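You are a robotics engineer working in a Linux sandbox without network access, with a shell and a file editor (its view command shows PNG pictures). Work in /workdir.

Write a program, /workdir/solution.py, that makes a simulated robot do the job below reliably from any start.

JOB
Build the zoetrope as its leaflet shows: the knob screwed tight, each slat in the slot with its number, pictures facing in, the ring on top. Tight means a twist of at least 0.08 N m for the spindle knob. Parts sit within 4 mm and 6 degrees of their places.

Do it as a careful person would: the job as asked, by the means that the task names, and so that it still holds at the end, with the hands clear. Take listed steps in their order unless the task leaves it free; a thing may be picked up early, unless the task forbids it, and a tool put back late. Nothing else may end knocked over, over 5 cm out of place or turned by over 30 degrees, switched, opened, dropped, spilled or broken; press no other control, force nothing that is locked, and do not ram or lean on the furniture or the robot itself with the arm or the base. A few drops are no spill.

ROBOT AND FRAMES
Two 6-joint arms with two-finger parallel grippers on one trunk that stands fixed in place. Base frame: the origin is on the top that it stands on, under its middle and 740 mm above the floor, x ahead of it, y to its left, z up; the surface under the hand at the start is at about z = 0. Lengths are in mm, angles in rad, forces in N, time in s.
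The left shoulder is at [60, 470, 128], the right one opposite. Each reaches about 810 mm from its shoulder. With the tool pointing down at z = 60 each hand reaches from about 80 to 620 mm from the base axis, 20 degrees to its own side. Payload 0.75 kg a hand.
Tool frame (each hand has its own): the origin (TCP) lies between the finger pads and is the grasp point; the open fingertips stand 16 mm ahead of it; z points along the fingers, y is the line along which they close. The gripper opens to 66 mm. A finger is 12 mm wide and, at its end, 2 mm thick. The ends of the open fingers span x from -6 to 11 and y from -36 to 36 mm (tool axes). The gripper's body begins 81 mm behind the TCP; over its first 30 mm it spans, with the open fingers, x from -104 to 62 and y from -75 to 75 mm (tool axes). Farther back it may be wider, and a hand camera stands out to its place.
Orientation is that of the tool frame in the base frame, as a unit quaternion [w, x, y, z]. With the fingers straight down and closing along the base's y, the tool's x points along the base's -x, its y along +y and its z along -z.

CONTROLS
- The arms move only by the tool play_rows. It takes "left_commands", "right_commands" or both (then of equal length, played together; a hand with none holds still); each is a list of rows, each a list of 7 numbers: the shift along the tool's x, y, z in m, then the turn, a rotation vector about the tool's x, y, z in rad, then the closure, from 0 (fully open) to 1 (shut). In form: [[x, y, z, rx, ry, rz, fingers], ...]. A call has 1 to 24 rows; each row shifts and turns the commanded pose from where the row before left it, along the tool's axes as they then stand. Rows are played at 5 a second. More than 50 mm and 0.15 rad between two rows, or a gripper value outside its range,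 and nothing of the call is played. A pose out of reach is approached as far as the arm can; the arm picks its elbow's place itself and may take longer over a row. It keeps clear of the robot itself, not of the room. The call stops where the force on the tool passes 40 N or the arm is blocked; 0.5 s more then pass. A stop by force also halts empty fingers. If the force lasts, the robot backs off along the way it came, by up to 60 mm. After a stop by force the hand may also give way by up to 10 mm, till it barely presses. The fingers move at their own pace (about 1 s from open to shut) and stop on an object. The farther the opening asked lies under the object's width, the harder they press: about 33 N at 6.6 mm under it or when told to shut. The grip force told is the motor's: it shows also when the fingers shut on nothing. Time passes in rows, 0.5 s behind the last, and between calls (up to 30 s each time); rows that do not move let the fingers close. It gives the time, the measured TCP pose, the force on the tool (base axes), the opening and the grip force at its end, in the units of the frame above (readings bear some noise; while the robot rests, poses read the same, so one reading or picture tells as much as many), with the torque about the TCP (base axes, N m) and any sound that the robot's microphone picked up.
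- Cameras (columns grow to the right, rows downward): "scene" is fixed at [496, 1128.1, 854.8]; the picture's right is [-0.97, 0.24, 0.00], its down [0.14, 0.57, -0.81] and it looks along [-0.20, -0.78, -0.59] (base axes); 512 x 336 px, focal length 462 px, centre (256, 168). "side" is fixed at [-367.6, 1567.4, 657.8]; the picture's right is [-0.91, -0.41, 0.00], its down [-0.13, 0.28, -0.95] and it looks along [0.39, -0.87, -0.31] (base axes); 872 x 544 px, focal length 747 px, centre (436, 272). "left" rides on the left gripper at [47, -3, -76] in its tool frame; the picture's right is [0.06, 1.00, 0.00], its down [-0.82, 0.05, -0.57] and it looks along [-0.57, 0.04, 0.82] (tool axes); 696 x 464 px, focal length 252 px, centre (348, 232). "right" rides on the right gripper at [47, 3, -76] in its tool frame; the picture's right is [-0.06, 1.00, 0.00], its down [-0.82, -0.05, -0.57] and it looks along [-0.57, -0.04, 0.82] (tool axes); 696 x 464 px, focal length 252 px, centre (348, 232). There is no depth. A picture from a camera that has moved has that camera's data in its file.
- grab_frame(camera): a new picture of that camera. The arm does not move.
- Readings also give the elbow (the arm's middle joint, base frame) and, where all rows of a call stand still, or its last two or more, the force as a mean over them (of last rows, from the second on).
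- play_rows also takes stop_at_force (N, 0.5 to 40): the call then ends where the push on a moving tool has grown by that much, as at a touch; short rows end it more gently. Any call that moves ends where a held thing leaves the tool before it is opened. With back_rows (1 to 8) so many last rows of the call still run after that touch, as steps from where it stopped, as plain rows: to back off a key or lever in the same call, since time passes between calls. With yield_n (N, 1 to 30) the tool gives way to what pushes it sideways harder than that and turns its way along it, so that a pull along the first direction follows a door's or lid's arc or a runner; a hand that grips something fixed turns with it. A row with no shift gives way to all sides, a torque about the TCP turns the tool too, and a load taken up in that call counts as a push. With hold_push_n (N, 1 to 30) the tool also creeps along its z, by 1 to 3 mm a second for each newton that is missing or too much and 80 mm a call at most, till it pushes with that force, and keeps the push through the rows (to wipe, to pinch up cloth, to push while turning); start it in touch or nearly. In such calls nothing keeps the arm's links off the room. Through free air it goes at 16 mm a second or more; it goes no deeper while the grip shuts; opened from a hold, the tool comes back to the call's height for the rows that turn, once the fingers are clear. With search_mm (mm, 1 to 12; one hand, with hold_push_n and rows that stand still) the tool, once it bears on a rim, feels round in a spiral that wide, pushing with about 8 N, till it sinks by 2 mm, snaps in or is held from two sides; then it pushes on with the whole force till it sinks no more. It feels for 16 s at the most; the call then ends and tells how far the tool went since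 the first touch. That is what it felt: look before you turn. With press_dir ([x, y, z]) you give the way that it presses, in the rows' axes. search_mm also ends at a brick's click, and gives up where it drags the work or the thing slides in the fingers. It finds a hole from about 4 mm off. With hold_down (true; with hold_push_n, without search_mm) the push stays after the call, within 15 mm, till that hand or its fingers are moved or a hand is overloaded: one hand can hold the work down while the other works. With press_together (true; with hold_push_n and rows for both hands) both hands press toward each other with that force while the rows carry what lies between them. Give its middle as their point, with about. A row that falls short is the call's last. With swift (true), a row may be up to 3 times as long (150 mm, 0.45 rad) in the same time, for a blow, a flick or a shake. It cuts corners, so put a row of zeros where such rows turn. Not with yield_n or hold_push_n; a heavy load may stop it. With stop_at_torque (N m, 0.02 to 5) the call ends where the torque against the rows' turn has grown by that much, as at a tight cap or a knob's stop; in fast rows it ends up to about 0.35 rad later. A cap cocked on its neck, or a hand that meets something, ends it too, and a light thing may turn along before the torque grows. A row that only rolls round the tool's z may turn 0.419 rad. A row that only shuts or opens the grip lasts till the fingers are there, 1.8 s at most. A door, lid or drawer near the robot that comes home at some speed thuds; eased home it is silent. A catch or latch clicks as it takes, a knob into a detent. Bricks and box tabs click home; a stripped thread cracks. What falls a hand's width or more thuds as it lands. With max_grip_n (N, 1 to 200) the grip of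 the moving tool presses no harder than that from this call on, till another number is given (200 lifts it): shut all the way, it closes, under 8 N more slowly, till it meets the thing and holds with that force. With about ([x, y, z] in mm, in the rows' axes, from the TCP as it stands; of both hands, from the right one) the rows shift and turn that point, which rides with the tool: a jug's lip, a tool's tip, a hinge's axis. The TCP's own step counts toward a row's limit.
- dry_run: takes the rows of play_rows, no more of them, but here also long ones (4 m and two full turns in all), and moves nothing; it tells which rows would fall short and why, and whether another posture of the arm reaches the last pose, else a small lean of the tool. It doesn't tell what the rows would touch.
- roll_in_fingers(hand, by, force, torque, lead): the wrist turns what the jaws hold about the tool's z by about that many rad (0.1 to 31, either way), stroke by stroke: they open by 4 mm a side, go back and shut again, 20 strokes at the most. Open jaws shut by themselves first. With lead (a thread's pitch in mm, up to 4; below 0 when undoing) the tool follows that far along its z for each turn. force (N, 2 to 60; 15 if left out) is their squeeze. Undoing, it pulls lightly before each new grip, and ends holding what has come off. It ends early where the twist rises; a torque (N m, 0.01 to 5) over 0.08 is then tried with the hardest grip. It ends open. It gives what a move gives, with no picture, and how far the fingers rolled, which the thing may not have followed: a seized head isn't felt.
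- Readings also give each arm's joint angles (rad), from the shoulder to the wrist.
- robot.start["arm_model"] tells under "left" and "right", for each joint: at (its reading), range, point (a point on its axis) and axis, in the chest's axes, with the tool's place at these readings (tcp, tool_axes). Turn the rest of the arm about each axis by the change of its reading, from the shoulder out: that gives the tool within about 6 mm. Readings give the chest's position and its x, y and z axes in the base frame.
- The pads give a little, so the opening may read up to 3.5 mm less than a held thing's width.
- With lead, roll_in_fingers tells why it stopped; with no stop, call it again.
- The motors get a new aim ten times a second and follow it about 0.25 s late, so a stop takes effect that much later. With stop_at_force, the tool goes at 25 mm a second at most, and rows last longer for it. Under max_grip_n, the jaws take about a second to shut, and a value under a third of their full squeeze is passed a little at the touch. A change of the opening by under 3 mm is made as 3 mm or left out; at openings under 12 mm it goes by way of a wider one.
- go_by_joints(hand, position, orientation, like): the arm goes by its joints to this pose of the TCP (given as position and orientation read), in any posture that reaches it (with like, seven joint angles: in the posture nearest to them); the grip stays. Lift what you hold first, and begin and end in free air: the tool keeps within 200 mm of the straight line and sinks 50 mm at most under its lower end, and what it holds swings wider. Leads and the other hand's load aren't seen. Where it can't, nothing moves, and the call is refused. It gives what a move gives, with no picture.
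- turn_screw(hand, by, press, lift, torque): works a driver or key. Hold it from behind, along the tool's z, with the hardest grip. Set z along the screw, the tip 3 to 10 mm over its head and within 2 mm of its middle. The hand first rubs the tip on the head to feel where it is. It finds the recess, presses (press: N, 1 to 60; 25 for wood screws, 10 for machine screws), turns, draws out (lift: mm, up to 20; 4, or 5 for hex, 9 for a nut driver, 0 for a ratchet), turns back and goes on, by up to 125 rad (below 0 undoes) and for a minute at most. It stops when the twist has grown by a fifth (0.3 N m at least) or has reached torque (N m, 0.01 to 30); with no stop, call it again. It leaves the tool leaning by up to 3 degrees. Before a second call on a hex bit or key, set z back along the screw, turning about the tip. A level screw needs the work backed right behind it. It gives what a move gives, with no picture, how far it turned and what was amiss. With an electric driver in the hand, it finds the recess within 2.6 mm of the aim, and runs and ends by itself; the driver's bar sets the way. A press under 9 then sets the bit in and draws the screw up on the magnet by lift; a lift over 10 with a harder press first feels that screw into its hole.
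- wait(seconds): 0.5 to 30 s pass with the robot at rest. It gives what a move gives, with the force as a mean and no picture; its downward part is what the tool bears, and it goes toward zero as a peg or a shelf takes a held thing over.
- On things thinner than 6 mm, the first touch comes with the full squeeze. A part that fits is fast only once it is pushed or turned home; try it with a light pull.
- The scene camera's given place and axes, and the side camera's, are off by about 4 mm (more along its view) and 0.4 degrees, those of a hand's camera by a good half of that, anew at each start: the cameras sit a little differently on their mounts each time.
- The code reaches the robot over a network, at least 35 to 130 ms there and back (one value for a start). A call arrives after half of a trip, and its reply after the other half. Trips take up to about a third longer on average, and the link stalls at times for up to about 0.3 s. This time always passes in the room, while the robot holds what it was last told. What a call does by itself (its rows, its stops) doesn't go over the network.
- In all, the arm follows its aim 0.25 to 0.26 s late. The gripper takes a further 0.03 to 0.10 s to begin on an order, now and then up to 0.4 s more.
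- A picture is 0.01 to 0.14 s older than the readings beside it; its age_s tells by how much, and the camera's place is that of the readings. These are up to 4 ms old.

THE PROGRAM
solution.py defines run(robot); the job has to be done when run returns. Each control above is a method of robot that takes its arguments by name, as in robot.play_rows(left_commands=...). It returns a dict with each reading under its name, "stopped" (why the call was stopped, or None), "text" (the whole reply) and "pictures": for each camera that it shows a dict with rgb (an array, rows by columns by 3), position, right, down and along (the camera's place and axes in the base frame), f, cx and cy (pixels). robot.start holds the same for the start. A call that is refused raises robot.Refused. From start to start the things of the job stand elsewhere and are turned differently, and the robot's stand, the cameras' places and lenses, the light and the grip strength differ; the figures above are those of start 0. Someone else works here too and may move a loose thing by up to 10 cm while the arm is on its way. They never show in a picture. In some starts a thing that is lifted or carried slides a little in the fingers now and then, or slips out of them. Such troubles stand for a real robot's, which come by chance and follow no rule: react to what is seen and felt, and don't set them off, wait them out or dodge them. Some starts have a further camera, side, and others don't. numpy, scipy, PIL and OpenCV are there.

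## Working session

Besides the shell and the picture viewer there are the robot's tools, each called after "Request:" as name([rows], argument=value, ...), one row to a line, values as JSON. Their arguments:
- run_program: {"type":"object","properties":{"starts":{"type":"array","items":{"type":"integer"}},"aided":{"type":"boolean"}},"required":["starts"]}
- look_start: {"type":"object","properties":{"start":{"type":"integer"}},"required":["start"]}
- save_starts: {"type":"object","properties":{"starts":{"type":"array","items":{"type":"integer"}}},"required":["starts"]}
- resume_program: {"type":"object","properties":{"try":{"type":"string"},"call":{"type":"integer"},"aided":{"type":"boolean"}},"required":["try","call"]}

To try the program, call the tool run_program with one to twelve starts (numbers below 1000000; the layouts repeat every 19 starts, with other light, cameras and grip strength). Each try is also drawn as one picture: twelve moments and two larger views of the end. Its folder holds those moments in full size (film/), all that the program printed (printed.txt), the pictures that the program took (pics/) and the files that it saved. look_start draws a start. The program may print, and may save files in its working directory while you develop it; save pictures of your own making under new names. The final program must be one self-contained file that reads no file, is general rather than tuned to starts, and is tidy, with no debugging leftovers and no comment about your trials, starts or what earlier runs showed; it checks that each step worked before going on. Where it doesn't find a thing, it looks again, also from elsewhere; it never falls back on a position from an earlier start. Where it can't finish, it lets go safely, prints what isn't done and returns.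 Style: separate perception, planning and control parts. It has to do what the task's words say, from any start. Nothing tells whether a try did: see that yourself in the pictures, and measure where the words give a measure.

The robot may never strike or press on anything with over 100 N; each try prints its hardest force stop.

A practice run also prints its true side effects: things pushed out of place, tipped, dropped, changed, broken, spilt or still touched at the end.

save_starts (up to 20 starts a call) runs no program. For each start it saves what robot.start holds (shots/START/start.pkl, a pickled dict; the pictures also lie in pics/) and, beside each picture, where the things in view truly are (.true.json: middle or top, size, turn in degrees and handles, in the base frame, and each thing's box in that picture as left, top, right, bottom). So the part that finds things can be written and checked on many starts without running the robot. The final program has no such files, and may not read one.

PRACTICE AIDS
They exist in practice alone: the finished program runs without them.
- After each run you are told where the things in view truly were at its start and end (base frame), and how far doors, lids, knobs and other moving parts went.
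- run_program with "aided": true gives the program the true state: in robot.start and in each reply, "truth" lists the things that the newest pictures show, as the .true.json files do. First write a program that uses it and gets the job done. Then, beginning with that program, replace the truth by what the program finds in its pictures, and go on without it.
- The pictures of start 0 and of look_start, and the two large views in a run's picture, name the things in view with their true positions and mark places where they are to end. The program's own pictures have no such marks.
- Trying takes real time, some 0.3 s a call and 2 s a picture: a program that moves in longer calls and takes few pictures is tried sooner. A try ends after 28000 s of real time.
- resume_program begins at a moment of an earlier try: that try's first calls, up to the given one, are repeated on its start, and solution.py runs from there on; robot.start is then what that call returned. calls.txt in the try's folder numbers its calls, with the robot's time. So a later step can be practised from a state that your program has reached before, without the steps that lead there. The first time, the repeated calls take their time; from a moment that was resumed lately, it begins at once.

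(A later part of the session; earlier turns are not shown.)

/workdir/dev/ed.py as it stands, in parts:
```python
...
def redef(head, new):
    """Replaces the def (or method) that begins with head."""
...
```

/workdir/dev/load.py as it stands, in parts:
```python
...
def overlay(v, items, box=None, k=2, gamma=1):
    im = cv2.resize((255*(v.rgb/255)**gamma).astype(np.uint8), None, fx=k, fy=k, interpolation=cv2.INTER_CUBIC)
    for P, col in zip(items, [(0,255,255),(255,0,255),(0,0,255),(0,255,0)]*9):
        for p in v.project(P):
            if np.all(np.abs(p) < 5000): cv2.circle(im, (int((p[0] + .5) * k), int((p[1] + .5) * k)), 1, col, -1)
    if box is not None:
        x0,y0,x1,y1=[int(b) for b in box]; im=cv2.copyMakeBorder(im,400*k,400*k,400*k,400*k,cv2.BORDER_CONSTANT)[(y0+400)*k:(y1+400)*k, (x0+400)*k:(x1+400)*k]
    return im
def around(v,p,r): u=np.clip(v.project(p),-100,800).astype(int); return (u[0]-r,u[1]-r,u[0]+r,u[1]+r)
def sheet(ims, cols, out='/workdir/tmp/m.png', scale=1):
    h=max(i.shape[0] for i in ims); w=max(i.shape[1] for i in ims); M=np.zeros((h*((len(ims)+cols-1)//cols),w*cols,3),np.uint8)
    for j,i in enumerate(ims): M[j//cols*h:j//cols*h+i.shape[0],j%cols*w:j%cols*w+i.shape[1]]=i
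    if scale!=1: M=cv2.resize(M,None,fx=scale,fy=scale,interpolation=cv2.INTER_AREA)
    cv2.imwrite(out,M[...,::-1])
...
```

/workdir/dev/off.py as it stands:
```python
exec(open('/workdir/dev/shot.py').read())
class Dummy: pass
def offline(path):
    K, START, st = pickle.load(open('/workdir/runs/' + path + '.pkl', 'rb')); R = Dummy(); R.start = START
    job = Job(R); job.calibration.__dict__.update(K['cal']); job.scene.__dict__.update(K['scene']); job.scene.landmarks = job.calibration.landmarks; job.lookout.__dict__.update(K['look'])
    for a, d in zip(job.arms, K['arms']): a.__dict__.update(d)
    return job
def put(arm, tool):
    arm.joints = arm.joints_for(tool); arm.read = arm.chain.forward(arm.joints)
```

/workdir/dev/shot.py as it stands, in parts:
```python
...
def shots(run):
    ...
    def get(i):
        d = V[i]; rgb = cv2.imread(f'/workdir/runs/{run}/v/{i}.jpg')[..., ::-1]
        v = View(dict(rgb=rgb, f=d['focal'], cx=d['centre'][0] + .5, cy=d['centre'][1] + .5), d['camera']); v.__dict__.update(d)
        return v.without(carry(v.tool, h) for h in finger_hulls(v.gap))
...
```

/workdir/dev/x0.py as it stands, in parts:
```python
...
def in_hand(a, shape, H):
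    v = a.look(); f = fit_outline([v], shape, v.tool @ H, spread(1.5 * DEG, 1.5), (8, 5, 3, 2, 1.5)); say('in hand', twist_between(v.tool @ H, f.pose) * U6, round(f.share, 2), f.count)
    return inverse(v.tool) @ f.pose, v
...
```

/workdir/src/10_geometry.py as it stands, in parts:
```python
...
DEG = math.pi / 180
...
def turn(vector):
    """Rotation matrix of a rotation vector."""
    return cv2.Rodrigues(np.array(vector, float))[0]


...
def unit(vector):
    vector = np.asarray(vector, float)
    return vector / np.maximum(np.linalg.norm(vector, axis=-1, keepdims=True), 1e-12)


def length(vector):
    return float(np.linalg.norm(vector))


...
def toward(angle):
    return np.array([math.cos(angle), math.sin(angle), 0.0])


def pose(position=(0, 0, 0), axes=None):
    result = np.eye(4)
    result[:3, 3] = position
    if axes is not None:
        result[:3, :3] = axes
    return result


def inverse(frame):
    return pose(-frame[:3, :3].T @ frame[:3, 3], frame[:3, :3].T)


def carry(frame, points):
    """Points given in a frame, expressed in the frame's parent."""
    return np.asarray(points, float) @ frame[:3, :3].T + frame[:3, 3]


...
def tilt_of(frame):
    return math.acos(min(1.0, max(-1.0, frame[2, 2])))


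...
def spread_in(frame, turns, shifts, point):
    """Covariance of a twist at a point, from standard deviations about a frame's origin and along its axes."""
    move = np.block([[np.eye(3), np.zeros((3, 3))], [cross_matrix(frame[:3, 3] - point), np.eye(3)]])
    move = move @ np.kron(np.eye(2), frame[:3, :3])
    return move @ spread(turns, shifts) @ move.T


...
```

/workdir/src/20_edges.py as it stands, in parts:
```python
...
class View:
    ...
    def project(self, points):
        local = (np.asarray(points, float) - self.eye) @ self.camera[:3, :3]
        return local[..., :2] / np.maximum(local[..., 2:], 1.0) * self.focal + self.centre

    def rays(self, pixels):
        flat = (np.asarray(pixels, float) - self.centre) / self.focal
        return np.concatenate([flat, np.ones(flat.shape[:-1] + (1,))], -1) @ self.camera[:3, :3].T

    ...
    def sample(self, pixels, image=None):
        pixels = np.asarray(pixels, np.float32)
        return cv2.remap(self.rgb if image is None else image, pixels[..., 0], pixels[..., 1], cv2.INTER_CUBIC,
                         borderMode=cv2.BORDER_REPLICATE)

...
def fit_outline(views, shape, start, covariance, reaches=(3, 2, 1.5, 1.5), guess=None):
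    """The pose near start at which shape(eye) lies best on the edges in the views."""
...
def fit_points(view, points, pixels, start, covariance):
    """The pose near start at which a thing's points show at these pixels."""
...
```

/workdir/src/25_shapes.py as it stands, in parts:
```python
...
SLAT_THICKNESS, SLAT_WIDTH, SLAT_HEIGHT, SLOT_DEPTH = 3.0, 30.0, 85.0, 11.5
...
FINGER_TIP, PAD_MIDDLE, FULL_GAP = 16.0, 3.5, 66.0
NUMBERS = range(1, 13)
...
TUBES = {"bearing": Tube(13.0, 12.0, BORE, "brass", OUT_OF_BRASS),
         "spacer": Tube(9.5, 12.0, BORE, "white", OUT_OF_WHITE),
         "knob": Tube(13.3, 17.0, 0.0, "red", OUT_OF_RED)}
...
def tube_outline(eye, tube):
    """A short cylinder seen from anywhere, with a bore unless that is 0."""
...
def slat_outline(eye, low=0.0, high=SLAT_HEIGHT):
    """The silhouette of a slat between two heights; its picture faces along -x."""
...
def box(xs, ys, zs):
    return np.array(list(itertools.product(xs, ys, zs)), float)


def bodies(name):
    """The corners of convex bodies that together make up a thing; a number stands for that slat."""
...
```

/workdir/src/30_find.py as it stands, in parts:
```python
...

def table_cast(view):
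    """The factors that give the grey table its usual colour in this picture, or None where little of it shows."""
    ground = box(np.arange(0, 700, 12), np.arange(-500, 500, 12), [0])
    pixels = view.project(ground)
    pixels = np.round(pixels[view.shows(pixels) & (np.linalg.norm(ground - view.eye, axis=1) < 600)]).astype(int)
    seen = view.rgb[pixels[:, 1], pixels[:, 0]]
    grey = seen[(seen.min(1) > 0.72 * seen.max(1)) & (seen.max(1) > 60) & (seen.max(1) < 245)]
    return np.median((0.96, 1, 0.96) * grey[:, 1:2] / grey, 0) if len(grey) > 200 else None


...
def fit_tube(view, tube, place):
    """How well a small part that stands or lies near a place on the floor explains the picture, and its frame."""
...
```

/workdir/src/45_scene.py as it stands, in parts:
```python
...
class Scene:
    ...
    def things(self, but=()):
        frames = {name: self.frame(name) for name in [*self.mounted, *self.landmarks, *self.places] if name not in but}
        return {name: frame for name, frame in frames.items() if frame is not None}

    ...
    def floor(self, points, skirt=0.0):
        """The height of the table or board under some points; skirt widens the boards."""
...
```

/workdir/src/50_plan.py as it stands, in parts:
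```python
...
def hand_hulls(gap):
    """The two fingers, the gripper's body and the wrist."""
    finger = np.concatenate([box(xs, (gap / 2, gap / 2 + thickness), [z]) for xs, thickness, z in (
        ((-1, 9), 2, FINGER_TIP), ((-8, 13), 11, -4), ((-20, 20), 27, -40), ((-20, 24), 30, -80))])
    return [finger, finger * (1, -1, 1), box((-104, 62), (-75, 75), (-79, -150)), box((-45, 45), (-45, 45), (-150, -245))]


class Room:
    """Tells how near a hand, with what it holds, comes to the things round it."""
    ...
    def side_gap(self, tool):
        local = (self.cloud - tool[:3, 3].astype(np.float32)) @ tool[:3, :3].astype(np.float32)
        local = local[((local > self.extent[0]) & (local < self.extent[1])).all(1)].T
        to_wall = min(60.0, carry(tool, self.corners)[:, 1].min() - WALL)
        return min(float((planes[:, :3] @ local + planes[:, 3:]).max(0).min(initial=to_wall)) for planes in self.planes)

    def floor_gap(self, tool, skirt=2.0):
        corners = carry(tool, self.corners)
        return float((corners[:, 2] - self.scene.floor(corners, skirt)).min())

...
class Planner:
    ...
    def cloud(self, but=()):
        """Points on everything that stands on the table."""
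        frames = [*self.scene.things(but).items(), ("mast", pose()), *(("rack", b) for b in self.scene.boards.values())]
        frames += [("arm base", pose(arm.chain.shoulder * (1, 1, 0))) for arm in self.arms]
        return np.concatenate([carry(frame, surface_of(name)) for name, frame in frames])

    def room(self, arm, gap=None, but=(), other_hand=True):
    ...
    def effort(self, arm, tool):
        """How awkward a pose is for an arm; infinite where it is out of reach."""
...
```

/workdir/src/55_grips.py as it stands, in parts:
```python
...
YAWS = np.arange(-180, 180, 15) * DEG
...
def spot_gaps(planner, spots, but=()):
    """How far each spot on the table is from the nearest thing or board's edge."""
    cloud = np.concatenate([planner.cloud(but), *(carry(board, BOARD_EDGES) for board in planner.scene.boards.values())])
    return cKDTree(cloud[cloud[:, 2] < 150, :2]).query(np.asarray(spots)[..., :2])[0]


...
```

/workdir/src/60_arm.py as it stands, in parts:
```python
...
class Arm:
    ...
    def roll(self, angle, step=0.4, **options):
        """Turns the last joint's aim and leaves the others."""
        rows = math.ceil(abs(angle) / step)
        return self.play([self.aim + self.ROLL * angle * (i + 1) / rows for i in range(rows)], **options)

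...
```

View /workdir/tmp/m.png

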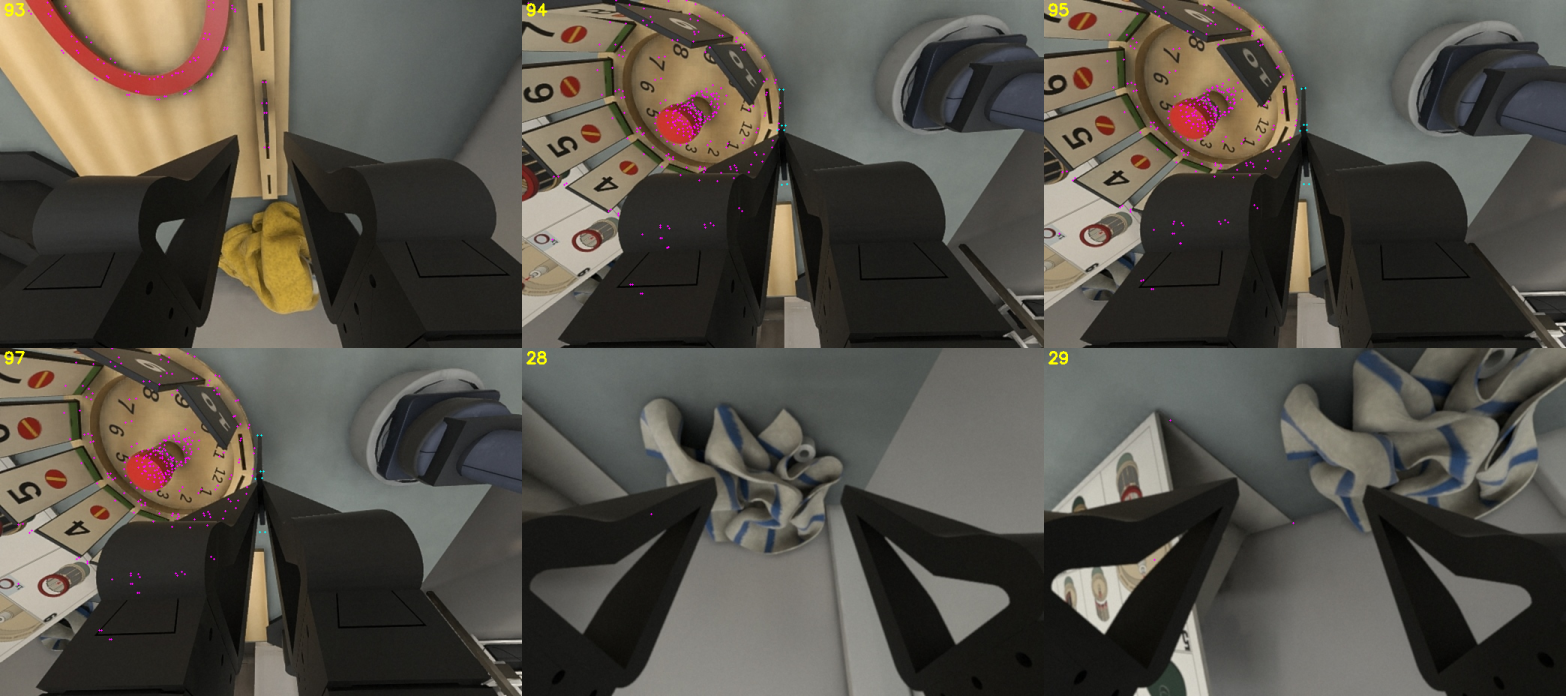

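```bash
cd /workdir && cat > dev/slide.py <<'EOF'
exec(open('/workdir/dev/shot.py').read())
import sys
H = {'foot': 47.5, 'disc': 13, 'ring': 8, 'knob': 8.5, 'bearing': 6, 'spacer': 6}
for run in sorted(glob.glob(f'/workdir/runs/{sys.argv[1]}_start*')):
    run = os.path.basename(run); g = shots(run); out = []; seen = set()
    for i, d in g.all.items():
        n = d['load']
        if not n or not d['truth']: continue
        base = 'disc' if 'disc' in d['mounted'] else 'foot'
        tb = [t for t in d['truth'] if t['name'].endswith(base)]
        T = [t for t in d['truth'] if t['name'].endswith('slat' if n in NUMBERS else n)]
        if not tb or not T or base not in d['things']: continue
        bias = carry(d['things'][base], Z * H[base]) - tb[0]['centre']
        c = carry(d['tool'] @ d['as_taken'], Z * H.get(n, 42.5)) - bias
        t = min(T, key=lambda t: length(c - t['centre'])); e = d['tool'][:3, :3].T @ (np.array(t['centre']) - c)
        if n in seen: continue
        seen.add(n); out.append(f"{n}:" + ','.join('%.0f' % x for x in e) + (f"^{t['tilt']}" if t['tilt'] > 2 else '') if np.abs(e).max() > 2.4 or t['tilt'] > 2 else '.')
    print(run, ' '.join(out))
EOF
python dev/slide.py 023; python dev/slide.py 022
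```

```text
023_start40 . .
023_start41 . . . . . . . . . 7:-0,-0,3 8:-2,1,1 . . 11:-1,-1,5
023_start43 . . . 1:-3,-0,0 . . . . . . . . . . . ring:-0,2,128
023_start45 . .
023_start46 . . . . 2:-3,0,-0 . . . . . 8:-6,0,2 9:-4,-1,0 10:-1,1,2 . 12:-5,-1,1 ring:2,1,131
023_start49 . . . . . . . 5:-4,-1,1 . . 8:-1,0,3 9:-4,0,1 . . . ring:-2,2,128
023_start50 . . . . . . . . . . . . . . . ring:-1,-0,133
023_start51 . .
023_start52 . . . . . . . . . . 8:-3,-0,1 . . . . ring:-0,0,129
023_start53 . .
023_start55 . . . . . . . . . . . . 10:-1,1,3 11:0,1,4 . ring:-0,-1,130
023_start56 bearing:-3,0,-1 . . 1:-1,-0,6 2:1,0,3 3:-0,0,5 . . . . . 9:-1,0,3 . 11:-6,0,2 . ring:-0,3,129
022_start0 . . . . . 3:-1,1,3 . . . . 8:2,-1,3 . . .
022_start1 . . . 1:1,-0,3 2:-3,1,6 . . . . . 8:4,0,1 9:-3,-0,1 . . .
022_start10 . . . . . . . . . . . . . . .
022_start16 . . . . 2:-4,1,1 . . . . 7:-3,-0,2 . 9:-5,-0,1 . . .
022_start4 . . . . 2:-2,1,4 . . . . . . . . 11:0,0,4 . ring:-0,-2,129
022_start5 
```

```bash
cd /workdir && cat > tmp/a.py <<'EOF'
exec(open('/workdir/dev/shot.py').read())
ims = []
for run, ns in (('023_start41', (9, 11)), ('023_start56', (1, 2, 4)), ('023_start46', (8, 12, 5))):
    g = shots(run)
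    for n in ns:
        i = next(i for i, d in g.all.items() if d['load'] == n); v = g(i); T = v.tool @ v.as_taken
        u = v.project(carry(v.tool, (0, 0, 5)))
        im = overlay(v, [carry(T, bodies(1)[0])], (u[0] - 28, 95, u[0] + 28, 275), k=3, gamma=0.6)
        cv2.putText(im, f'{n}{v.side[0]}', (5, 20), 0, .7, (255, 255, 0), 2); ims.append(im)
sheet(ims, 8)
EOF
python tmp/a.py
```

```text
(no output)
```

View /workdir/tmp/m.png

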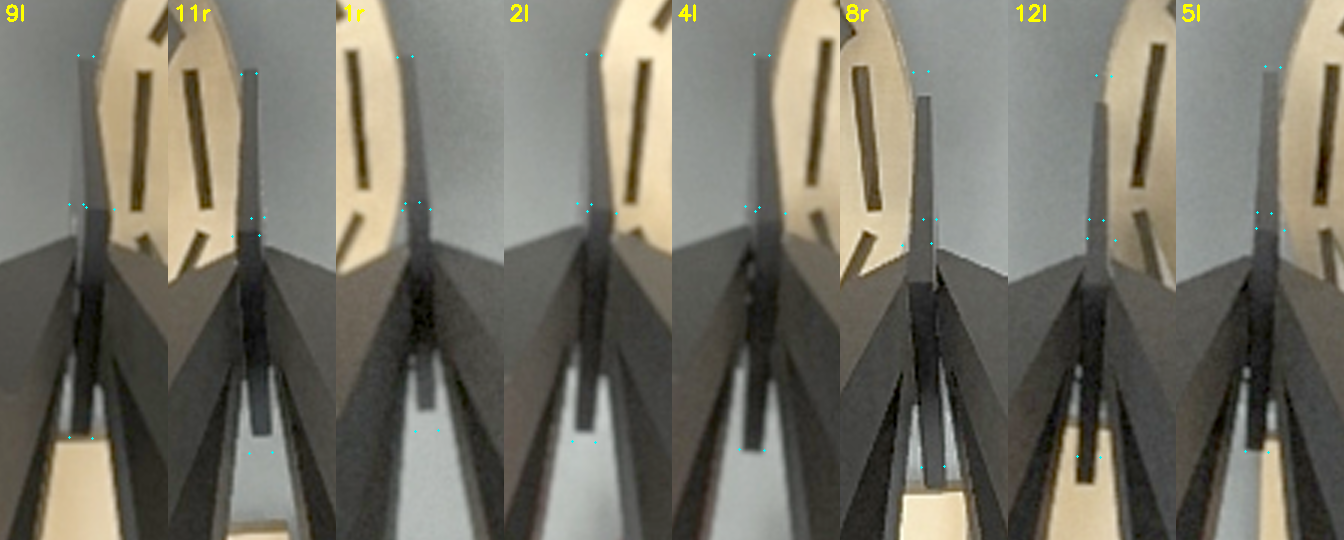

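```bash
cd /workdir && cat > tmp/e.py <<'EOF'
import sys; sys.path.insert(0,'dev'); from ed import *
sub('''def table_cast(view):''', '''def slat_tips(view, frame):
    """The corners that end the edge-on picture of a slat in the hand, and the pixels at which they show."""
    near = np.sign(carry(inverse(frame), view.eye)[1]) * SLAT_WIDTH / 2
    corners = np.array([(0, near, 0), (0, -near, SLAT_HEIGHT)])
    expected, found = view.project(carry(frame, corners)), []
    along, across = np.meshgrid(np.arange(-22, 22.1, 0.5), np.arange(-12, 12.1, 0.5))
    for corner, pixel, way in zip(corners, expected, unit(expected - expected[::-1])):
        pixels = pixel + along[..., None] * way + across[..., None] * (-way[1], way[0])
        light = cv2.blur(np.log(np.maximum(view.sample(pixels).mean(2), 0) + 20), (5, 5))
        step = np.roll(light, -4, 1) - np.roll(light, 4, 1)
        aside = round(2 * (SLAT_THICKNESS / 2 * view.focal / length(carry(frame, corner) - view.eye) + 2))
        score = step - np.maximum(0, np.maximum(np.roll(step, aside, 0), np.roll(step, -aside, 0)))
        score *= (np.abs(along) < 19) & (np.abs(across) < 3.2)
        if score.max() > 0.08:
            peak = np.maximum(score - 0.7 * score.max(), 0) * (np.abs(along - along.flat[score.argmax()]) < 3)
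            found.append((corner, np.tensordot(peak, pixels) / peak.sum()))
    return np.array([corner for corner, _ in found]).reshape(-1, 3), np.array([pixel for _, pixel in found]).reshape(-1, 2)


def table_cast(view):''')
EOF
python tmp/e.py; cat > tmp/a.py <<'EOF'
exec(open('/workdir/dev/shot.py').read())
E = []; ims = []
for run in sorted(glob.glob('/workdir/runs/02[23]_start*')):
    run = os.path.basename(run); g = shots(run)
    for i, d in g.all.items():
        n = d['load']
        if n not in NUMBERS or not d['truth']: continue
        tb = [t for t in d['truth'] if t['name'].endswith('disc')]; T = [t for t in d['truth'] if t['name'].endswith('slat')]
        if not tb or not T: continue
        v = g(i); bias = carry(d['things']['disc'], Z * 13) - tb[0]['centre']
        taken, pads = v.tool @ v.as_taken, v.tool @ pose((PAD_MIDDLE, 0, 8))
        t = min(T, key=lambda t: length(carry(taken, 42.5 * Z) - bias - t['centre']))
        err = lambda F: d['tool'][:3, :3].T @ (np.array(t['centre']) - carry(F, 42.5 * Z) + bias)
        c, px = slat_tips(v, taken)
        F = fit_points(v, c, px, taken, spread_in(pads, np.array([0.8, 0.6, 0.6]) * DEG, (4, 0.4, 4), taken[:3, 3]))
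        fit = fit_outline([v], lambda eye: slat_outline(eye, 0, 66), F, spread_in(pads, np.array([0.4, 0.5, 0.6]) * DEG, (0.5, 0.4, 0.4), F[:3, 3]), (3, 2, 1.5))
        E.append(np.r_[len(c), err(taken), err(F), err(fit.pose), fit.share])
        if np.abs(err(fit.pose)).max() > 2.2 or len(c) < 2:
            print(run, i, n, E[-1], t['tilt']); u = v.project(carry(v.tool, (0, 0, 5)))
            ims.append(overlay(v, [carry(taken, bodies(1)[0]), carry(F, bodies(1)[0])], (u[0] - 20, 95, u[0] + 20, 275), k=3, gamma=0.6))
E = np.array(E); print(len(E), E.mean(0), E.std(0), sep='\n')
sheet(ims[:12], 12)
EOF
python tmp/a.py
```

```text
022_start1 63 2 [ 2.   -2.76  1.02  6.32 -1.69  1.2   2.65 -1.49  1.18  2.64  0.97] 2
023_start41 71 4 [ 2.    0.65  0.34  1.07  7.99 -0.26 -7.61  7.92 -0.76 -7.59  0.66] 0
023_start41 95 11 [ 2.   -1.21 -1.01  7.01 -2.64 -0.96  2.45 -2.51 -0.92  2.44  1.  ] 0
023_start41 96 11 [ 2.   -1.01  0.69  7.52 -2.45  0.66  2.97 -2.3   0.67  2.95  0.92] 1
023_start41 97 11 [ 2.    0.04 -0.13  7.23 -1.02 -0.19  2.27 -0.92 -0.14  2.25  0.97] 0
023_start41 98 11 [ 2.    0.49 -0.76  7.28 -3.22 -0.81  5.42 -3.22 -0.82  5.4   1.  ] 4
023_start41 99 11 [ 2.    0.87 -0.14  6.99 -3.2  -0.18  5.63 -3.14 -0.12  5.61  0.97] 0
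023_start41 100 11 [ 2.    0.05  0.54  7.16 -3.96  0.41  5.75 -3.92  0.45  5.73  0.84] 1
023_start41 101 11 [ 2.    1.11  0.17  6.77 -2.92 -0.01  5.37 -2.83  0.02  5.34  0.89] 3
023_start41 102 11 [ 2.    1.84 -0.37  6.55 -4.79 -0.41  8.3  -4.83 -0.36  8.27  0.87] 6
023_start41 103 11 [ 2.    2.39  1.1   6.93 -4.39  0.96  8.87 -4.51  1.16  8.86  0.8 ] 5
023_start41 104 11 [ 2.    2.49  0.23  6.38 -5.8   0.06 10.14 -5.95  0.03 10.13  0.93] 6
023_start41 105 11 [ 2.    3.79  0.84  6.28 -6.    0.37 11.68 -6.81 -0.19 11.71  0.56] 8
023_start41 106 11 [ 2.    5.14  1.2   6.08  7.52  1.92 -4.1   7.56  1.55 -4.1   0.86] 11
023_start41 107 11 [ 2.    6.78  0.03  6.22  7.17  0.73 -1.84  7.25  0.18 -1.84  0.86] 11
023_start41 108 11 [2.   7.85 0.29 5.51 4.19 0.85 2.13 4.11 0.08 2.12 0.93] 14
023_start41 109 11 [2.   8.88 0.28 5.06 5.7  0.8  0.81 5.6  0.29 0.81 0.68] 15
023_start41 110 11 [ 2.    9.19  0.19  4.98  8.34  0.76 -2.22  8.06  0.32 -2.23  0.71] 14
023_start41 111 11 [2.   9.39 0.66 4.77 1.14 1.03 6.82 1.15 0.31 6.82 0.68] 16
023_start41 112 11 [2.   9.91 0.98 4.79 0.36 1.31 8.55 0.15 0.7  8.57 0.9 ] 16
023_start41 113 11 [ 1.   10.67 -0.64  4.65  6.6  -0.81  1.    6.54 -0.62  0.99  0.85] 17
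023_start56 64 2 [ 2.    0.81  0.2   2.79  4.69 -0.6  -3.93  4.59 -0.31 -3.95  0.73] 1
023_start56 73 5 [ 2.    0.25  0.44  0.89  3.38 -0.35 -3.88  3.42 -0.09 -3.88  0.74] 1
194
[ 1.99 -0.14  0.13  1.72  0.03  0.1   0.34  0.07  0.07  0.33  0.89]
[0.07 2.42 0.51 1.87 1.85 0.52 2.06 1.86 0.5  2.06 0.09]
```

```bash
cd /workdir && python - <<'EOF'
import re
s=open('tmp/a.py').read()
s=s.replace("if np.abs(err(fit.pose)).max() > 2.2 or len(c) < 2:","if (np.abs(err(fit.pose)).max() > 1.7 or len(c) < 2) and not (run.endswith('41') and i > 98):")
s=s.replace("overlay(v, [carry(taken, bodies(1)[0]), carry(F, bodies(1)[0])]","overlay(v, [carry(taken, bodies(1)[0]), v.eye + 100 * v.rays(px)]")
s=s.replace("E.append(","if run.endswith('41') and i > 98: continue\n        E.append(")
open('tmp/a.py','w').write(s)
EOF
python tmp/a.py
```

```text
022_start1 63 2 [ 2.   -2.76  1.02  6.32 -1.69  1.2   2.65 -1.49  1.18  2.64  0.97] 2
022_start16 88 11 [ 2.    1.89 -0.06  0.73  1.75 -0.19  0.08  1.78 -0.13  0.08  0.97] 0
023_start41 71 4 [ 2.    0.65  0.34  1.07  7.99 -0.26 -7.61  7.92 -0.76 -7.59  0.66] 0
023_start41 94 11 [ 2.   -1.4  -1.19  4.96 -2.03 -1.32  2.2  -1.93 -1.1   2.19  0.89] 1
023_start41 95 11 [ 2.   -1.21 -1.01  7.01 -2.64 -0.96  2.45 -2.51 -0.92  2.44  1.  ] 0
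023_start41 96 11 [ 2.   -1.01  0.69  7.52 -2.45  0.66  2.97 -2.3   0.67  2.95  0.92] 1
023_start41 97 11 [ 2.    0.04 -0.13  7.23 -1.02 -0.19  2.27 -0.92 -0.14  2.25  0.97] 0
023_start41 98 11 [ 2.    0.49 -0.76  7.28 -3.22 -0.81  5.42 -3.22 -0.82  5.4   1.  ] 4
023_start43 76 7 [ 2.    0.47  0.07  0.31  1.72  0.33 -1.29  1.79  0.19 -1.29  0.86] 0
023_start43 93 12 [ 2.    0.86 -0.2   0.43  1.68 -0.09 -0.83  1.73 -0.35 -0.84  0.69] 0
023_start56 64 2 [ 2.    0.81  0.2   2.79  4.69 -0.6  -3.93  4.59 -0.31 -3.95  0.73] 1
023_start56 73 5 [ 2.    0.25  0.44  0.89  3.38 -0.35 -3.88  3.42 -0.09 -3.88  0.74] 1
023_start56 91 11 [ 2.   -5.68  0.33  2.   -1.91  0.19  1.1  -1.85  0.29  1.11  0.9 ] 1
179
[ 2.   -0.6   0.11  1.37 -0.02  0.06 -0.01  0.03  0.06 -0.01  0.89]
[0.   1.57 0.5  1.45 1.18 0.49 1.09 1.16 0.49 1.09 0.09]
```

View /workdir/tmp/m.png

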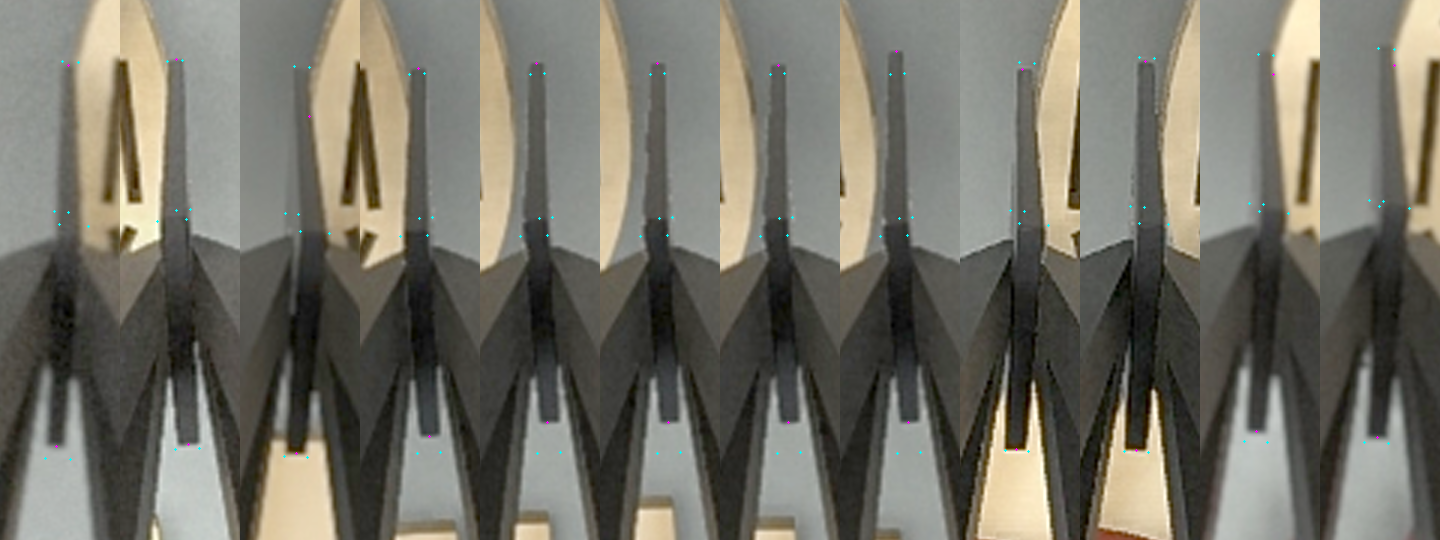

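```bash
cd /workdir && cat > tmp/e.py <<'EOF'
import sys; sys.path.insert(0,'dev'); from ed import *
redef('def slat_tips', '''def slat_corners(view, frame):
    """The corners that show along the edge-on picture of a slat in the hand, and their pixels."""
    near = np.sign(carry(inverse(frame), view.eye)[1]) * SLAT_WIDTH / 2
    corners = np.array([(0, near, 0), (0, near, SLAT_HEIGHT), (0, -near, SLAT_HEIGHT)])
    expected, found = view.project(carry(frame, corners)), []
    along, across = np.meshgrid(np.arange(-26, 26.1, 0.5), np.arange(-12, 12.1, 0.5))
    for corner, pixel, sign, is_tip in zip(corners, expected, (1, 1, -1), (True, False, True)):
        way = sign * unit(expected[0] - expected[2])
        pixels = pixel + along[..., None] * way + across[..., None] * (-way[1], way[0])
        light = cv2.blur(np.log(np.maximum(view.sample(pixels).mean(2), 0) + 20), (5, 5))
        step = np.roll(light, -4, 1) - np.roll(light, 4, 1)
        score = np.minimum(np.roll(step, 2, 0), np.roll(step, -2, 0))
        if is_tip:
            aside = round(SLAT_THICKNESS * view.focal / length(carry(frame, corner) - view.eye) + 4)
            score -= np.maximum(0, np.maximum(np.roll(step, aside, 0), np.roll(step, -aside, 0)))
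        score *= (np.abs(along) < 23) * np.exp(-(along / 25) ** 2 - (across / (3.5 if is_tip else 1.5)) ** 2)
        if score.max() > 0.05:
            peak = np.maximum(score - 0.7 * score.max(), 0) * (np.abs(along - along.flat[score.argmax()]) < 3)
            found.append(np.r_[corner, np.tensordot(peak, pixels) / peak.sum()])
    return np.hsplit(np.reshape(found, (-1, 5)), [3])
''')
EOF
python tmp/e.py; cat > tmp/a.py <<'EOF'
exec(open('/workdir/dev/shot.py').read())
import sys
E = []; ims = []; R = []; last = {}
for run in sorted(glob.glob('/workdir/runs/02[23]_start*')):
    run = os.path.basename(run); g = shots(run)
    for i, d in g.all.items():
        n = d['load']
        if n not in NUMBERS or not d['truth']: continue
        tb = [t for t in d['truth'] if t['name'].endswith('disc')]; T = [t for t in d['truth'] if t['name'].endswith('slat')]
        if not tb or not T: continue
        v = g(i); bias = carry(d['things']['disc'], Z * 13) - tb[0]['centre']
        taken, pads = v.tool @ v.as_taken, v.tool @ pose((PAD_MIDDLE, 0, 8))
        again = (run, n) in last
        if again: taken = v.tool @ last[run, n]
        t = min(T, key=lambda t: length(carry(taken, 42.5 * Z) - bias - t['centre']))
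        err = lambda F: d['tool'][:3, :3].T @ (np.array(t['centre']) - carry(F, 42.5 * Z) + bias)
        c, px = slat_corners(v, taken)
        F = fit_points(v, c, px, taken, spread_in(pads, np.array([0.8, float(sys.argv[1]) * (2 if again else 1), 0.6]) * DEG, (4, 0.4, 4), taken[:3, 3]) * 4)
        last[run, n] = inverse(v.tool) @ F
        res = (px - v.project(carry(F, c)))[:, 1]
        e = np.r_[len(c), err(taken), err(F), tilt_of(F) / DEG, t['tilt']]
        if len(c) == 3: R.append(res)
        if not (run.endswith('41') and i > 98): E.append(e)
        if np.abs(err(F)).max() > 1.9 or len(c) < 3:
            print(run, i, n, e, res); u = v.project(carry(v.tool, (0, 0, 5)))
            ims.append(overlay(v, [carry(taken, bodies(1)[0]), v.eye + 100 * v.rays(px)], (u[0] - 20, 95, u[0] + 20, 275), k=3, gamma=0.6))
E = np.array(E); print(len(E), E.mean(0), E.std(0), np.median(R, 0), np.std(R, 0), sep='\n')
sheet(ims[:12], 12)
EOF
python tmp/a.py 0.7 | tail -32
```

```text
022_start0 63 2 [ 3.    1.57  0.82  0.07  2.    0.76 -0.78  1.52  1.  ] [-0.07  0.09 -0.06]
022_start0 78 7 [ 3.    1.29  0.5  -0.21  2.2   0.39 -1.6   0.82  0.  ] [-0.08  0.11 -0.08]
022_start1 72 5 [ 3.   -1.41  0.27  0.66  1.3   0.3  -4.08  1.1   0.  ] [-0.14  0.26 -0.22]
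022_start1 82 8 [  3.     4.07   0.41   1.24   6.29   0.49 -13.02   5.09   1.  ] [-0.89  2.63 -1.42]
022_start10 67 4 [ 3.    1.74  0.15 -0.59  4.13 -0.1  -5.05  1.76  1.  ] [-0.32  0.51 -0.37]
022_start10 70 5 [ 3.    2.35 -0.68  0.46  5.43 -0.95 -8.36  4.77  0.  ] [-0.77  1.67 -1.02]
022_start10 71 5 [  3.     6.21  -0.65  -8.41  10.98  -1.08 -17.96  10.85   1.  ] [-0.09  0.72 -0.75]
022_start10 95 12 [ 3.    1.21  0.29 -0.33  3.15  0.07 -4.    1.58  1.  ] [-0.27  0.39 -0.28]
022_start10 114 12 [  3.     3.44  -0.43  -3.89   8.48  -0.79 -12.67   6.19   1.  ] [-0.08  0.53 -0.54]
022_start10 133 12 [  3.     8.42  -0.57 -12.23   8.05  -0.51 -11.96   5.61   1.  ] [ 0.01 -0.03  0.03]
023_start55 94 6 [ 3.   -0.99  0.5   1.07  1.77  0.69 -3.53  1.98  0.  ] [-0.23  0.39 -0.3 ]
023_start55 107 10 [ 3.   -1.14  0.6   2.97  4.82  0.92 -8.55  4.54  0.  ] [-0.78  4.55 -2.09]
023_start55 113 12 [ 3.   -1.01 -0.02  0.27  0.5  -0.13 -2.19  0.39  0.  ] [-0.1   0.18 -0.15]
023_start56 61 1 [ 3.   -0.82 -0.12  5.8   3.02 -0.42 -3.83  3.21  1.  ] [-0.53 13.54 -3.47]
179
[ 3.   -0.43  0.1   0.88  0.52  0.06 -1.02  0.67  0.33]
[0.   1.7  0.5  1.79 1.59 0.5  2.29 1.19 0.55]
[-0.01  0.04 -0.05]
[0.12 1.04 0.32]
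```

```bash
cd /workdir && cat > tmp/e.py <<'EOF'
import sys; sys.path.insert(0,'dev'); from ed import *
redef('def slat_corners', '''def slat_tips(view, frame):
    """The corners that end the edge-on picture of a slat in the hand, and their pixels."""
    near = np.sign(carry(inverse(frame), view.eye)[1]) * SLAT_WIDTH / 2
    corners = np.array([(0, near, 0), (0, -near, SLAT_HEIGHT)])
    expected, found = view.project(carry(frame, corners)), []
    along, across = np.meshgrid(np.arange(-26, 26.1, 0.5), np.arange(-12, 12.1, 0.5))
    for corner, pixel, way in zip(corners, expected, unit(expected - expected[::-1])):
        pixels = pixel + along[..., None] * way + across[..., None] * (-way[1], way[0])
        light = cv2.blur(np.log(np.maximum(view.sample(pixels).mean(2), 0) + 20), (5, 5))
        step = np.roll(light, -4, 1) - np.roll(light, 4, 1)
        aside = round(SLAT_THICKNESS * view.focal / length(carry(frame, corner) - view.eye) + 4)
        score = np.minimum(np.roll(step, 2, 0), np.roll(step, -2, 0))
        score -= np.maximum(0, np.maximum(np.roll(step, aside, 0), np.roll(step, -aside, 0)))
        score *= (np.abs(along) < 23) * np.exp(-(along / 25) ** 2 - (across / 3.5) ** 2)
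        if score.max() > 0.05:
            peak = np.maximum(score - 0.7 * score.max(), 0) * (np.abs(along - along.flat[score.argmax()]) < 3)
            found.append(np.r_[corner, np.tensordot(peak, pixels) / peak.sum()])
    return np.hsplit(np.reshape(found, (-1, 5)), [3])
''')
EOF
python tmp/e.py; sed -i 's/slat_corners/slat_tips/; s/len(c) == 3/len(c) == 2/; s/len(c) < 3/len(c) < 2/; s/again = (run, n) in last/again = False/' tmp/a.py; python tmp/a.py 0.25 | grep -v "start41 1[01]" | tail -22
```

```text
022_start1 63 2 [ 2.   -2.76  1.02  6.32 -1.36  1.19  2.08  0.57  2.  ] [ 0.07 -0.06]
022_start1 72 5 [ 2.   -1.41  0.27  0.66  0.03  0.38 -1.9   0.21  0.  ] [ 0.05 -0.03]
023_start41 80 7 [ 2.   -0.13 -0.32  3.12  1.2  -0.32 -2.22  0.59  1.  ] [ 0.1  -0.08]
023_start41 87 9 [ 2.    1.02 -0.56  0.89  2.04 -0.65 -0.78  0.37  0.  ] [ 0.05 -0.03]
023_start41 95 11 [ 2.   -1.21 -1.01  7.01 -2.29 -0.94  1.79  0.79  0.  ] [ 0.07 -0.07]
023_start41 96 11 [ 2.   -1.01  0.69  7.52 -2.1   0.69  2.32  1.98  1.  ] [ 0.07 -0.07]
023_start41 98 11 [ 2.    0.49 -0.76  7.28 -3.2  -0.81  5.45  1.02  4.  ] [-0.02 -0.02]
023_start41 99 11 [ 2.    0.87 -0.14  6.99 -3.26 -0.19  5.8   3.18  0.  ] [-0.03 -0.01]
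023_start43 93 12 [ 2.    0.86 -0.2   0.43  1.96 -0.18 -1.28  0.31  0.  ] [ 0.04 -0.02]
179
[ 2.   -0.6   0.11  1.37  0.05  0.07 -0.19  0.36  0.33]
[0.   1.57 0.5  1.45 0.93 0.49 0.87 0.26 0.55]
[ 0.03 -0.02]
[0.05 0.03]
```

```bash
cd /workdir && sed -n '/find spacer/,/find bearing/p' runs/023_start53/out.txt | cut -c1-260; cat > tmp/b.py <<'EOF'
exec(open('/workdir/dev/off.py').read())
g = shots('023_start53'); job = offline('023_start53/k_bearing'); ims = []
v = g(28); print(v.eye); F = fit_tube(v, TUBES['spacer'], np.array([634, 458, 0.])); print(F[0], F[1][:3, 3])
ims.append(overlay(v, [pts(lambda e: tube_outline(e, TUBES['spacer']), F[1], v)[::3]], around(v, F[1][:3, 3], 70), k=4, gamma=0.7))
v = g(29); F = v.things.get('spacer', job.scene.places['spacer'])
ims.append(overlay(v, [pts(lambda e: tube_outline(e, TUBES['spacer']), F, v)], around(v, F[:3, 3], 70), k=4, gamma=0.7))
sheet(ims, 2)
EOF
python tmp/b.py
```

```text
  58    92  find spacer
  61    98   candidates  -> ([664. 342.   0.],[624. 344.   0.],[756. 526.   0.],[616. 442.   0.],[636. 388.   0.])
  61    98   fit_tube v28 -> (0.20,[666.2 342.6   9.4]^90.0>164)
  61    98   fit_tube v28 -> (0.25,[629.7 334.4   9.5]^90.0>117)
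  61    98   recognise v28 spacer -> False 
  63   101   candidates  -> ([564. 224.   0.],[758. 488.   0.],[624. 346.   0.],[692. 330.   0.],[562. 198.   0.])
  63   101   fit_tube v29 -> (0.60,[559.  227.5   9.5]^86.9>1)
  63   101   recognise v29 spacer -> True est [565.  227.6   9.8] ^86.9>1 true [632.0, 456.0, 6.0] ^0>-130.0
  63   101  find bearing
[524.65 447.11 148.8 ]
0.6888888888888889 [637.81 463.45   0.06]
```

View /workdir/tmp/m.png

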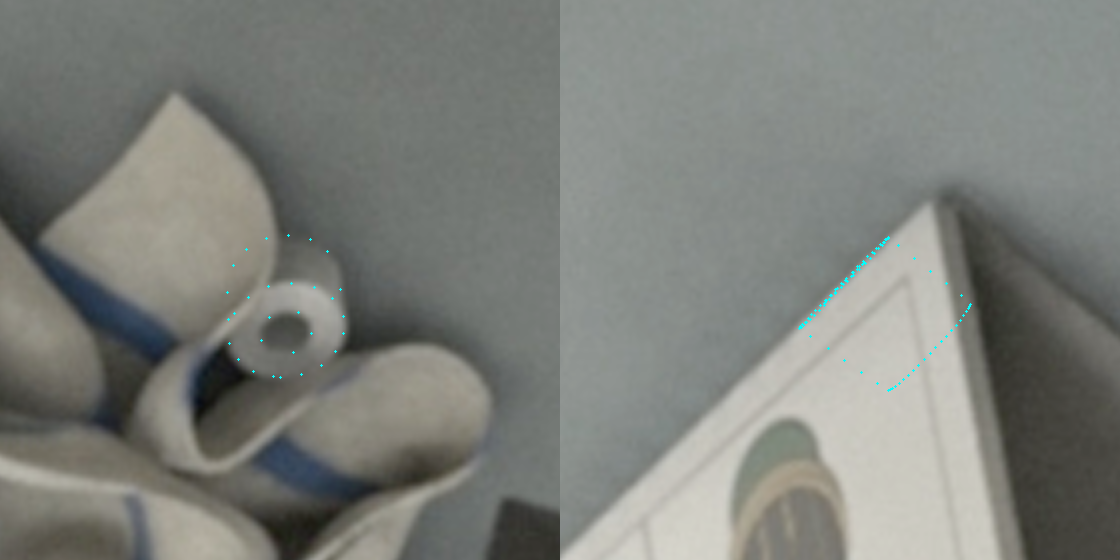

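```bash
cd /workdir && grep -h -B1 -E "recognise v[0-9]+ (spacer|knob|bearing) -> True" runs/02[23]*/out.txt | grep -E "fit_tube" | sed 's/.*-> (//; s/,.*\^/ /; s/>.*//' | sort | tr '\n' ';'; cat > tmp/b.py <<'EOF'
exec(open('/workdir/dev/off.py').read())
for s in (40, 45, 51):
    job = offline(f'023_start{s}/k_end'); P = job.planner; arm = job.arms[0]
    print('\n', s, arm.load, arm.in_hand[:3], arm.gap)
    middle = arm.chain.shoulder * (1, 1, 0) + 330 * toward(-np.sign(arm.chain.shoulder[1]) * 0.6)
    spots = sorted(middle + box(np.arange(-160, 161, 20), np.arange(-160, 161, 20), [0]), key=lambda p: length(p - middle))
    for spot in np.array(spots)[spot_gaps(P, spots) > 40][:3]:
        place = pose(spot + job.scene.floor(spot) * Z); room = Room(P.scene, P.cloud([arm.load, *P.scene.mounted]), hand_hulls(arm.gap + 16))
        o = [(P.effort(arm, t), room.floor_gap(t), room.side_gap(t)) for t in [place @ pose(axes=turn(y * Z)) @ inverse(arm.in_hand) for y in YAWS[::2]]]
        print(spot, [np.round(x, 1).tolist() for x in o if x[0] < 9])
EOF
python tmp/b.py
```

```text
0.60 86.9;0.61 0.1;0.61 0.1;0.61 0.2;0.62 0.2;0.63 0.1;0.63 0.1;0.63 0.2;0.65 0.1;0.65 0.1;0.65 0.1;0.66 0.3;0.66 0.4;0.68 0.3;0.69 0.1;0.69 0.2;0.69 0.2;0.70 0.3;0.71 0.1;0.72 0.2;0.74 0.2;0.75 0.1;0.75 0.3;0.75 0.3;0.77 0.2;0.78 0.0;0.78 0.2;0.82 0.4;0.84 0.4;0.85 0.1;0.86 0.1;0.86 0.1;0.87 0.0;0.87 0.1;0.87 0.4;0.87 89.6;0.90 0.0;0.90 0.0;0.90 89.3;0.91 0.0;0.93 0.1;0.96 0.3;0.97 0.1;0.97 0.2;0.98 0.0;0.98 0.2;0.98 0.2;0.99 0.1;0.99 0.2;0.99 0.2;0.99 0.2;1.00 0.0;1.00 90.0;
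 40 spacer [[-0.58 -0.   -0.81  8.36]
 [-0.    1.    0.   -0.  ]
 [ 0.81  0.   -0.58 13.96]] 17.0
[332.07 283.49   0.  ] [[1.0, -1.7, -13.6], [1.0, -1.7, -11.2], [1.0, -1.7, 4.4], [1.3, -1.7, 57.9], [2.2, -1.7, 39.3], [1.7, -1.7, 54.8], [1.1, -1.7, 60.0], [0.9, -1.7, 60.0], [0.9, -1.7, 60.0], [1.0, -1.7, 24.2]]
[312.07 283.49   0.  ] [[1.0, -1.7, -2.6], [1.0, -1.7, -1.2], [1.1, -1.7, 21.7], [1.4, -1.7, 60.0], [2.4, -1.7, 25.5], [3.6, -1.7, 10.4], [1.7, -1.7, 46.6], [1.1, -1.7, 60.0], [0.9, -1.7, 60.0], [0.9, -1.7, 60.0], [1.0, -1.7, 36.7]]
[332.07 263.49   0.  ] [[1.0, -1.7, -11.9], [1.0, -1.7, -10.0], [1.0, -1.7, 6.3], [1.4, -1.7, 59.5], [2.4, -1.7, 36.4], [3.4, -1.7, 32.6], [1.6, -1.7, 60.0], [1.1, -1.7, 60.0], [0.9, -1.7, 60.0], [0.9, -1.7, 60.0], [1.0, -1.7, 25.2]]

 45 spacer [[-0.57 -0.   -0.82  8.97]
 [-0.    1.   -0.    0.  ]
 [ 0.82  0.   -0.57 14.41]] 16.7
[332.17 283.59   0.  ] [[1.0, -0.9, -13.8], [0.9, -0.9, -19.3], [1.0, -0.9, 0.3], [1.3, -0.9, 55.1], [2.2, -0.9, 35.6], [1.8, -0.9, 53.2], [1.2, -0.9, 60.0], [1.0, -0.9, 60.0], [0.9, -0.9, 60.0], [1.0, -0.9, 6.4]]
[312.17 283.59   0.  ] [[1.0, -0.9, -11.8], [1.0, -0.9, -7.1], [1.0, -0.9, 17.6], [1.4, -0.9, 60.0], [2.4, -0.9, 25.5], [1.7, -0.9, 45.2], [1.1, -0.9, 60.0], [1.0, -0.9, 60.0], [0.9, -0.9, 60.0], [1.0, -0.9, 22.8]]
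[332.17 263.59   0.  ] [[1.0, -0.9, -13.7], [0.9, -0.9, -14.9], [1.0, -0.9, -1.5], [1.4, -0.9, 55.5], [2.4, -0.9, 32.9], [3.5, -0.9, 30.3], [1.7, -0.9, 59.9], [1.1, -0.9, 60.0], [0.9, -0.9, 60.0], [0.9, -0.9, 60.0], [1.0, -0.9, 12.0]]

 51 spacer [[-0.57 -0.   -0.82  7.76]
 [-0.    1.    0.    0.  ]
 [ 0.82  0.   -0.57 13.92]] 16.8
[332.36 283.57   0.  ] [[1.0, -2.2, -35.4], [1.0, -2.2, -35.2], [1.0, -2.2, -29.3], [1.3, -2.2, 13.4], [2.2, -2.2, 35.1], [1.8, -2.2, 52.5], [1.1, -2.2, 57.4], [0.9, -2.2, 60.0], [0.9, -2.2, 28.7], [1.0, -2.2, -4.0]]
[312.36 283.57   0.  ] [[1.0, -2.2, -31.1], [1.0, -2.2, -32.9], [1.1, -2.2, -16.0], [1.4, -2.2, 32.5], [2.4, -2.2, 25.5], [1.7, -2.2, 44.3], [1.1, -2.2, 60.0], [0.9, -2.2, 60.0], [0.9, -2.2, 44.7], [1.0, -2.2, 2.3]]
[332.36 303.57   0.  ] [[1.0, -2.2, -35.4], [1.0, -2.2, -35.5], [1.0, -2.2, -27.9], [1.3, -2.2, 12.9], [2.1, -2.2, 40.3], [1.9, -2.2, 44.6], [1.2, -2.2, 57.1], [1.0, -2.2, 46.1], [0.9, -2.2, 27.6], [1.0, -2.2, -14.3]]
```

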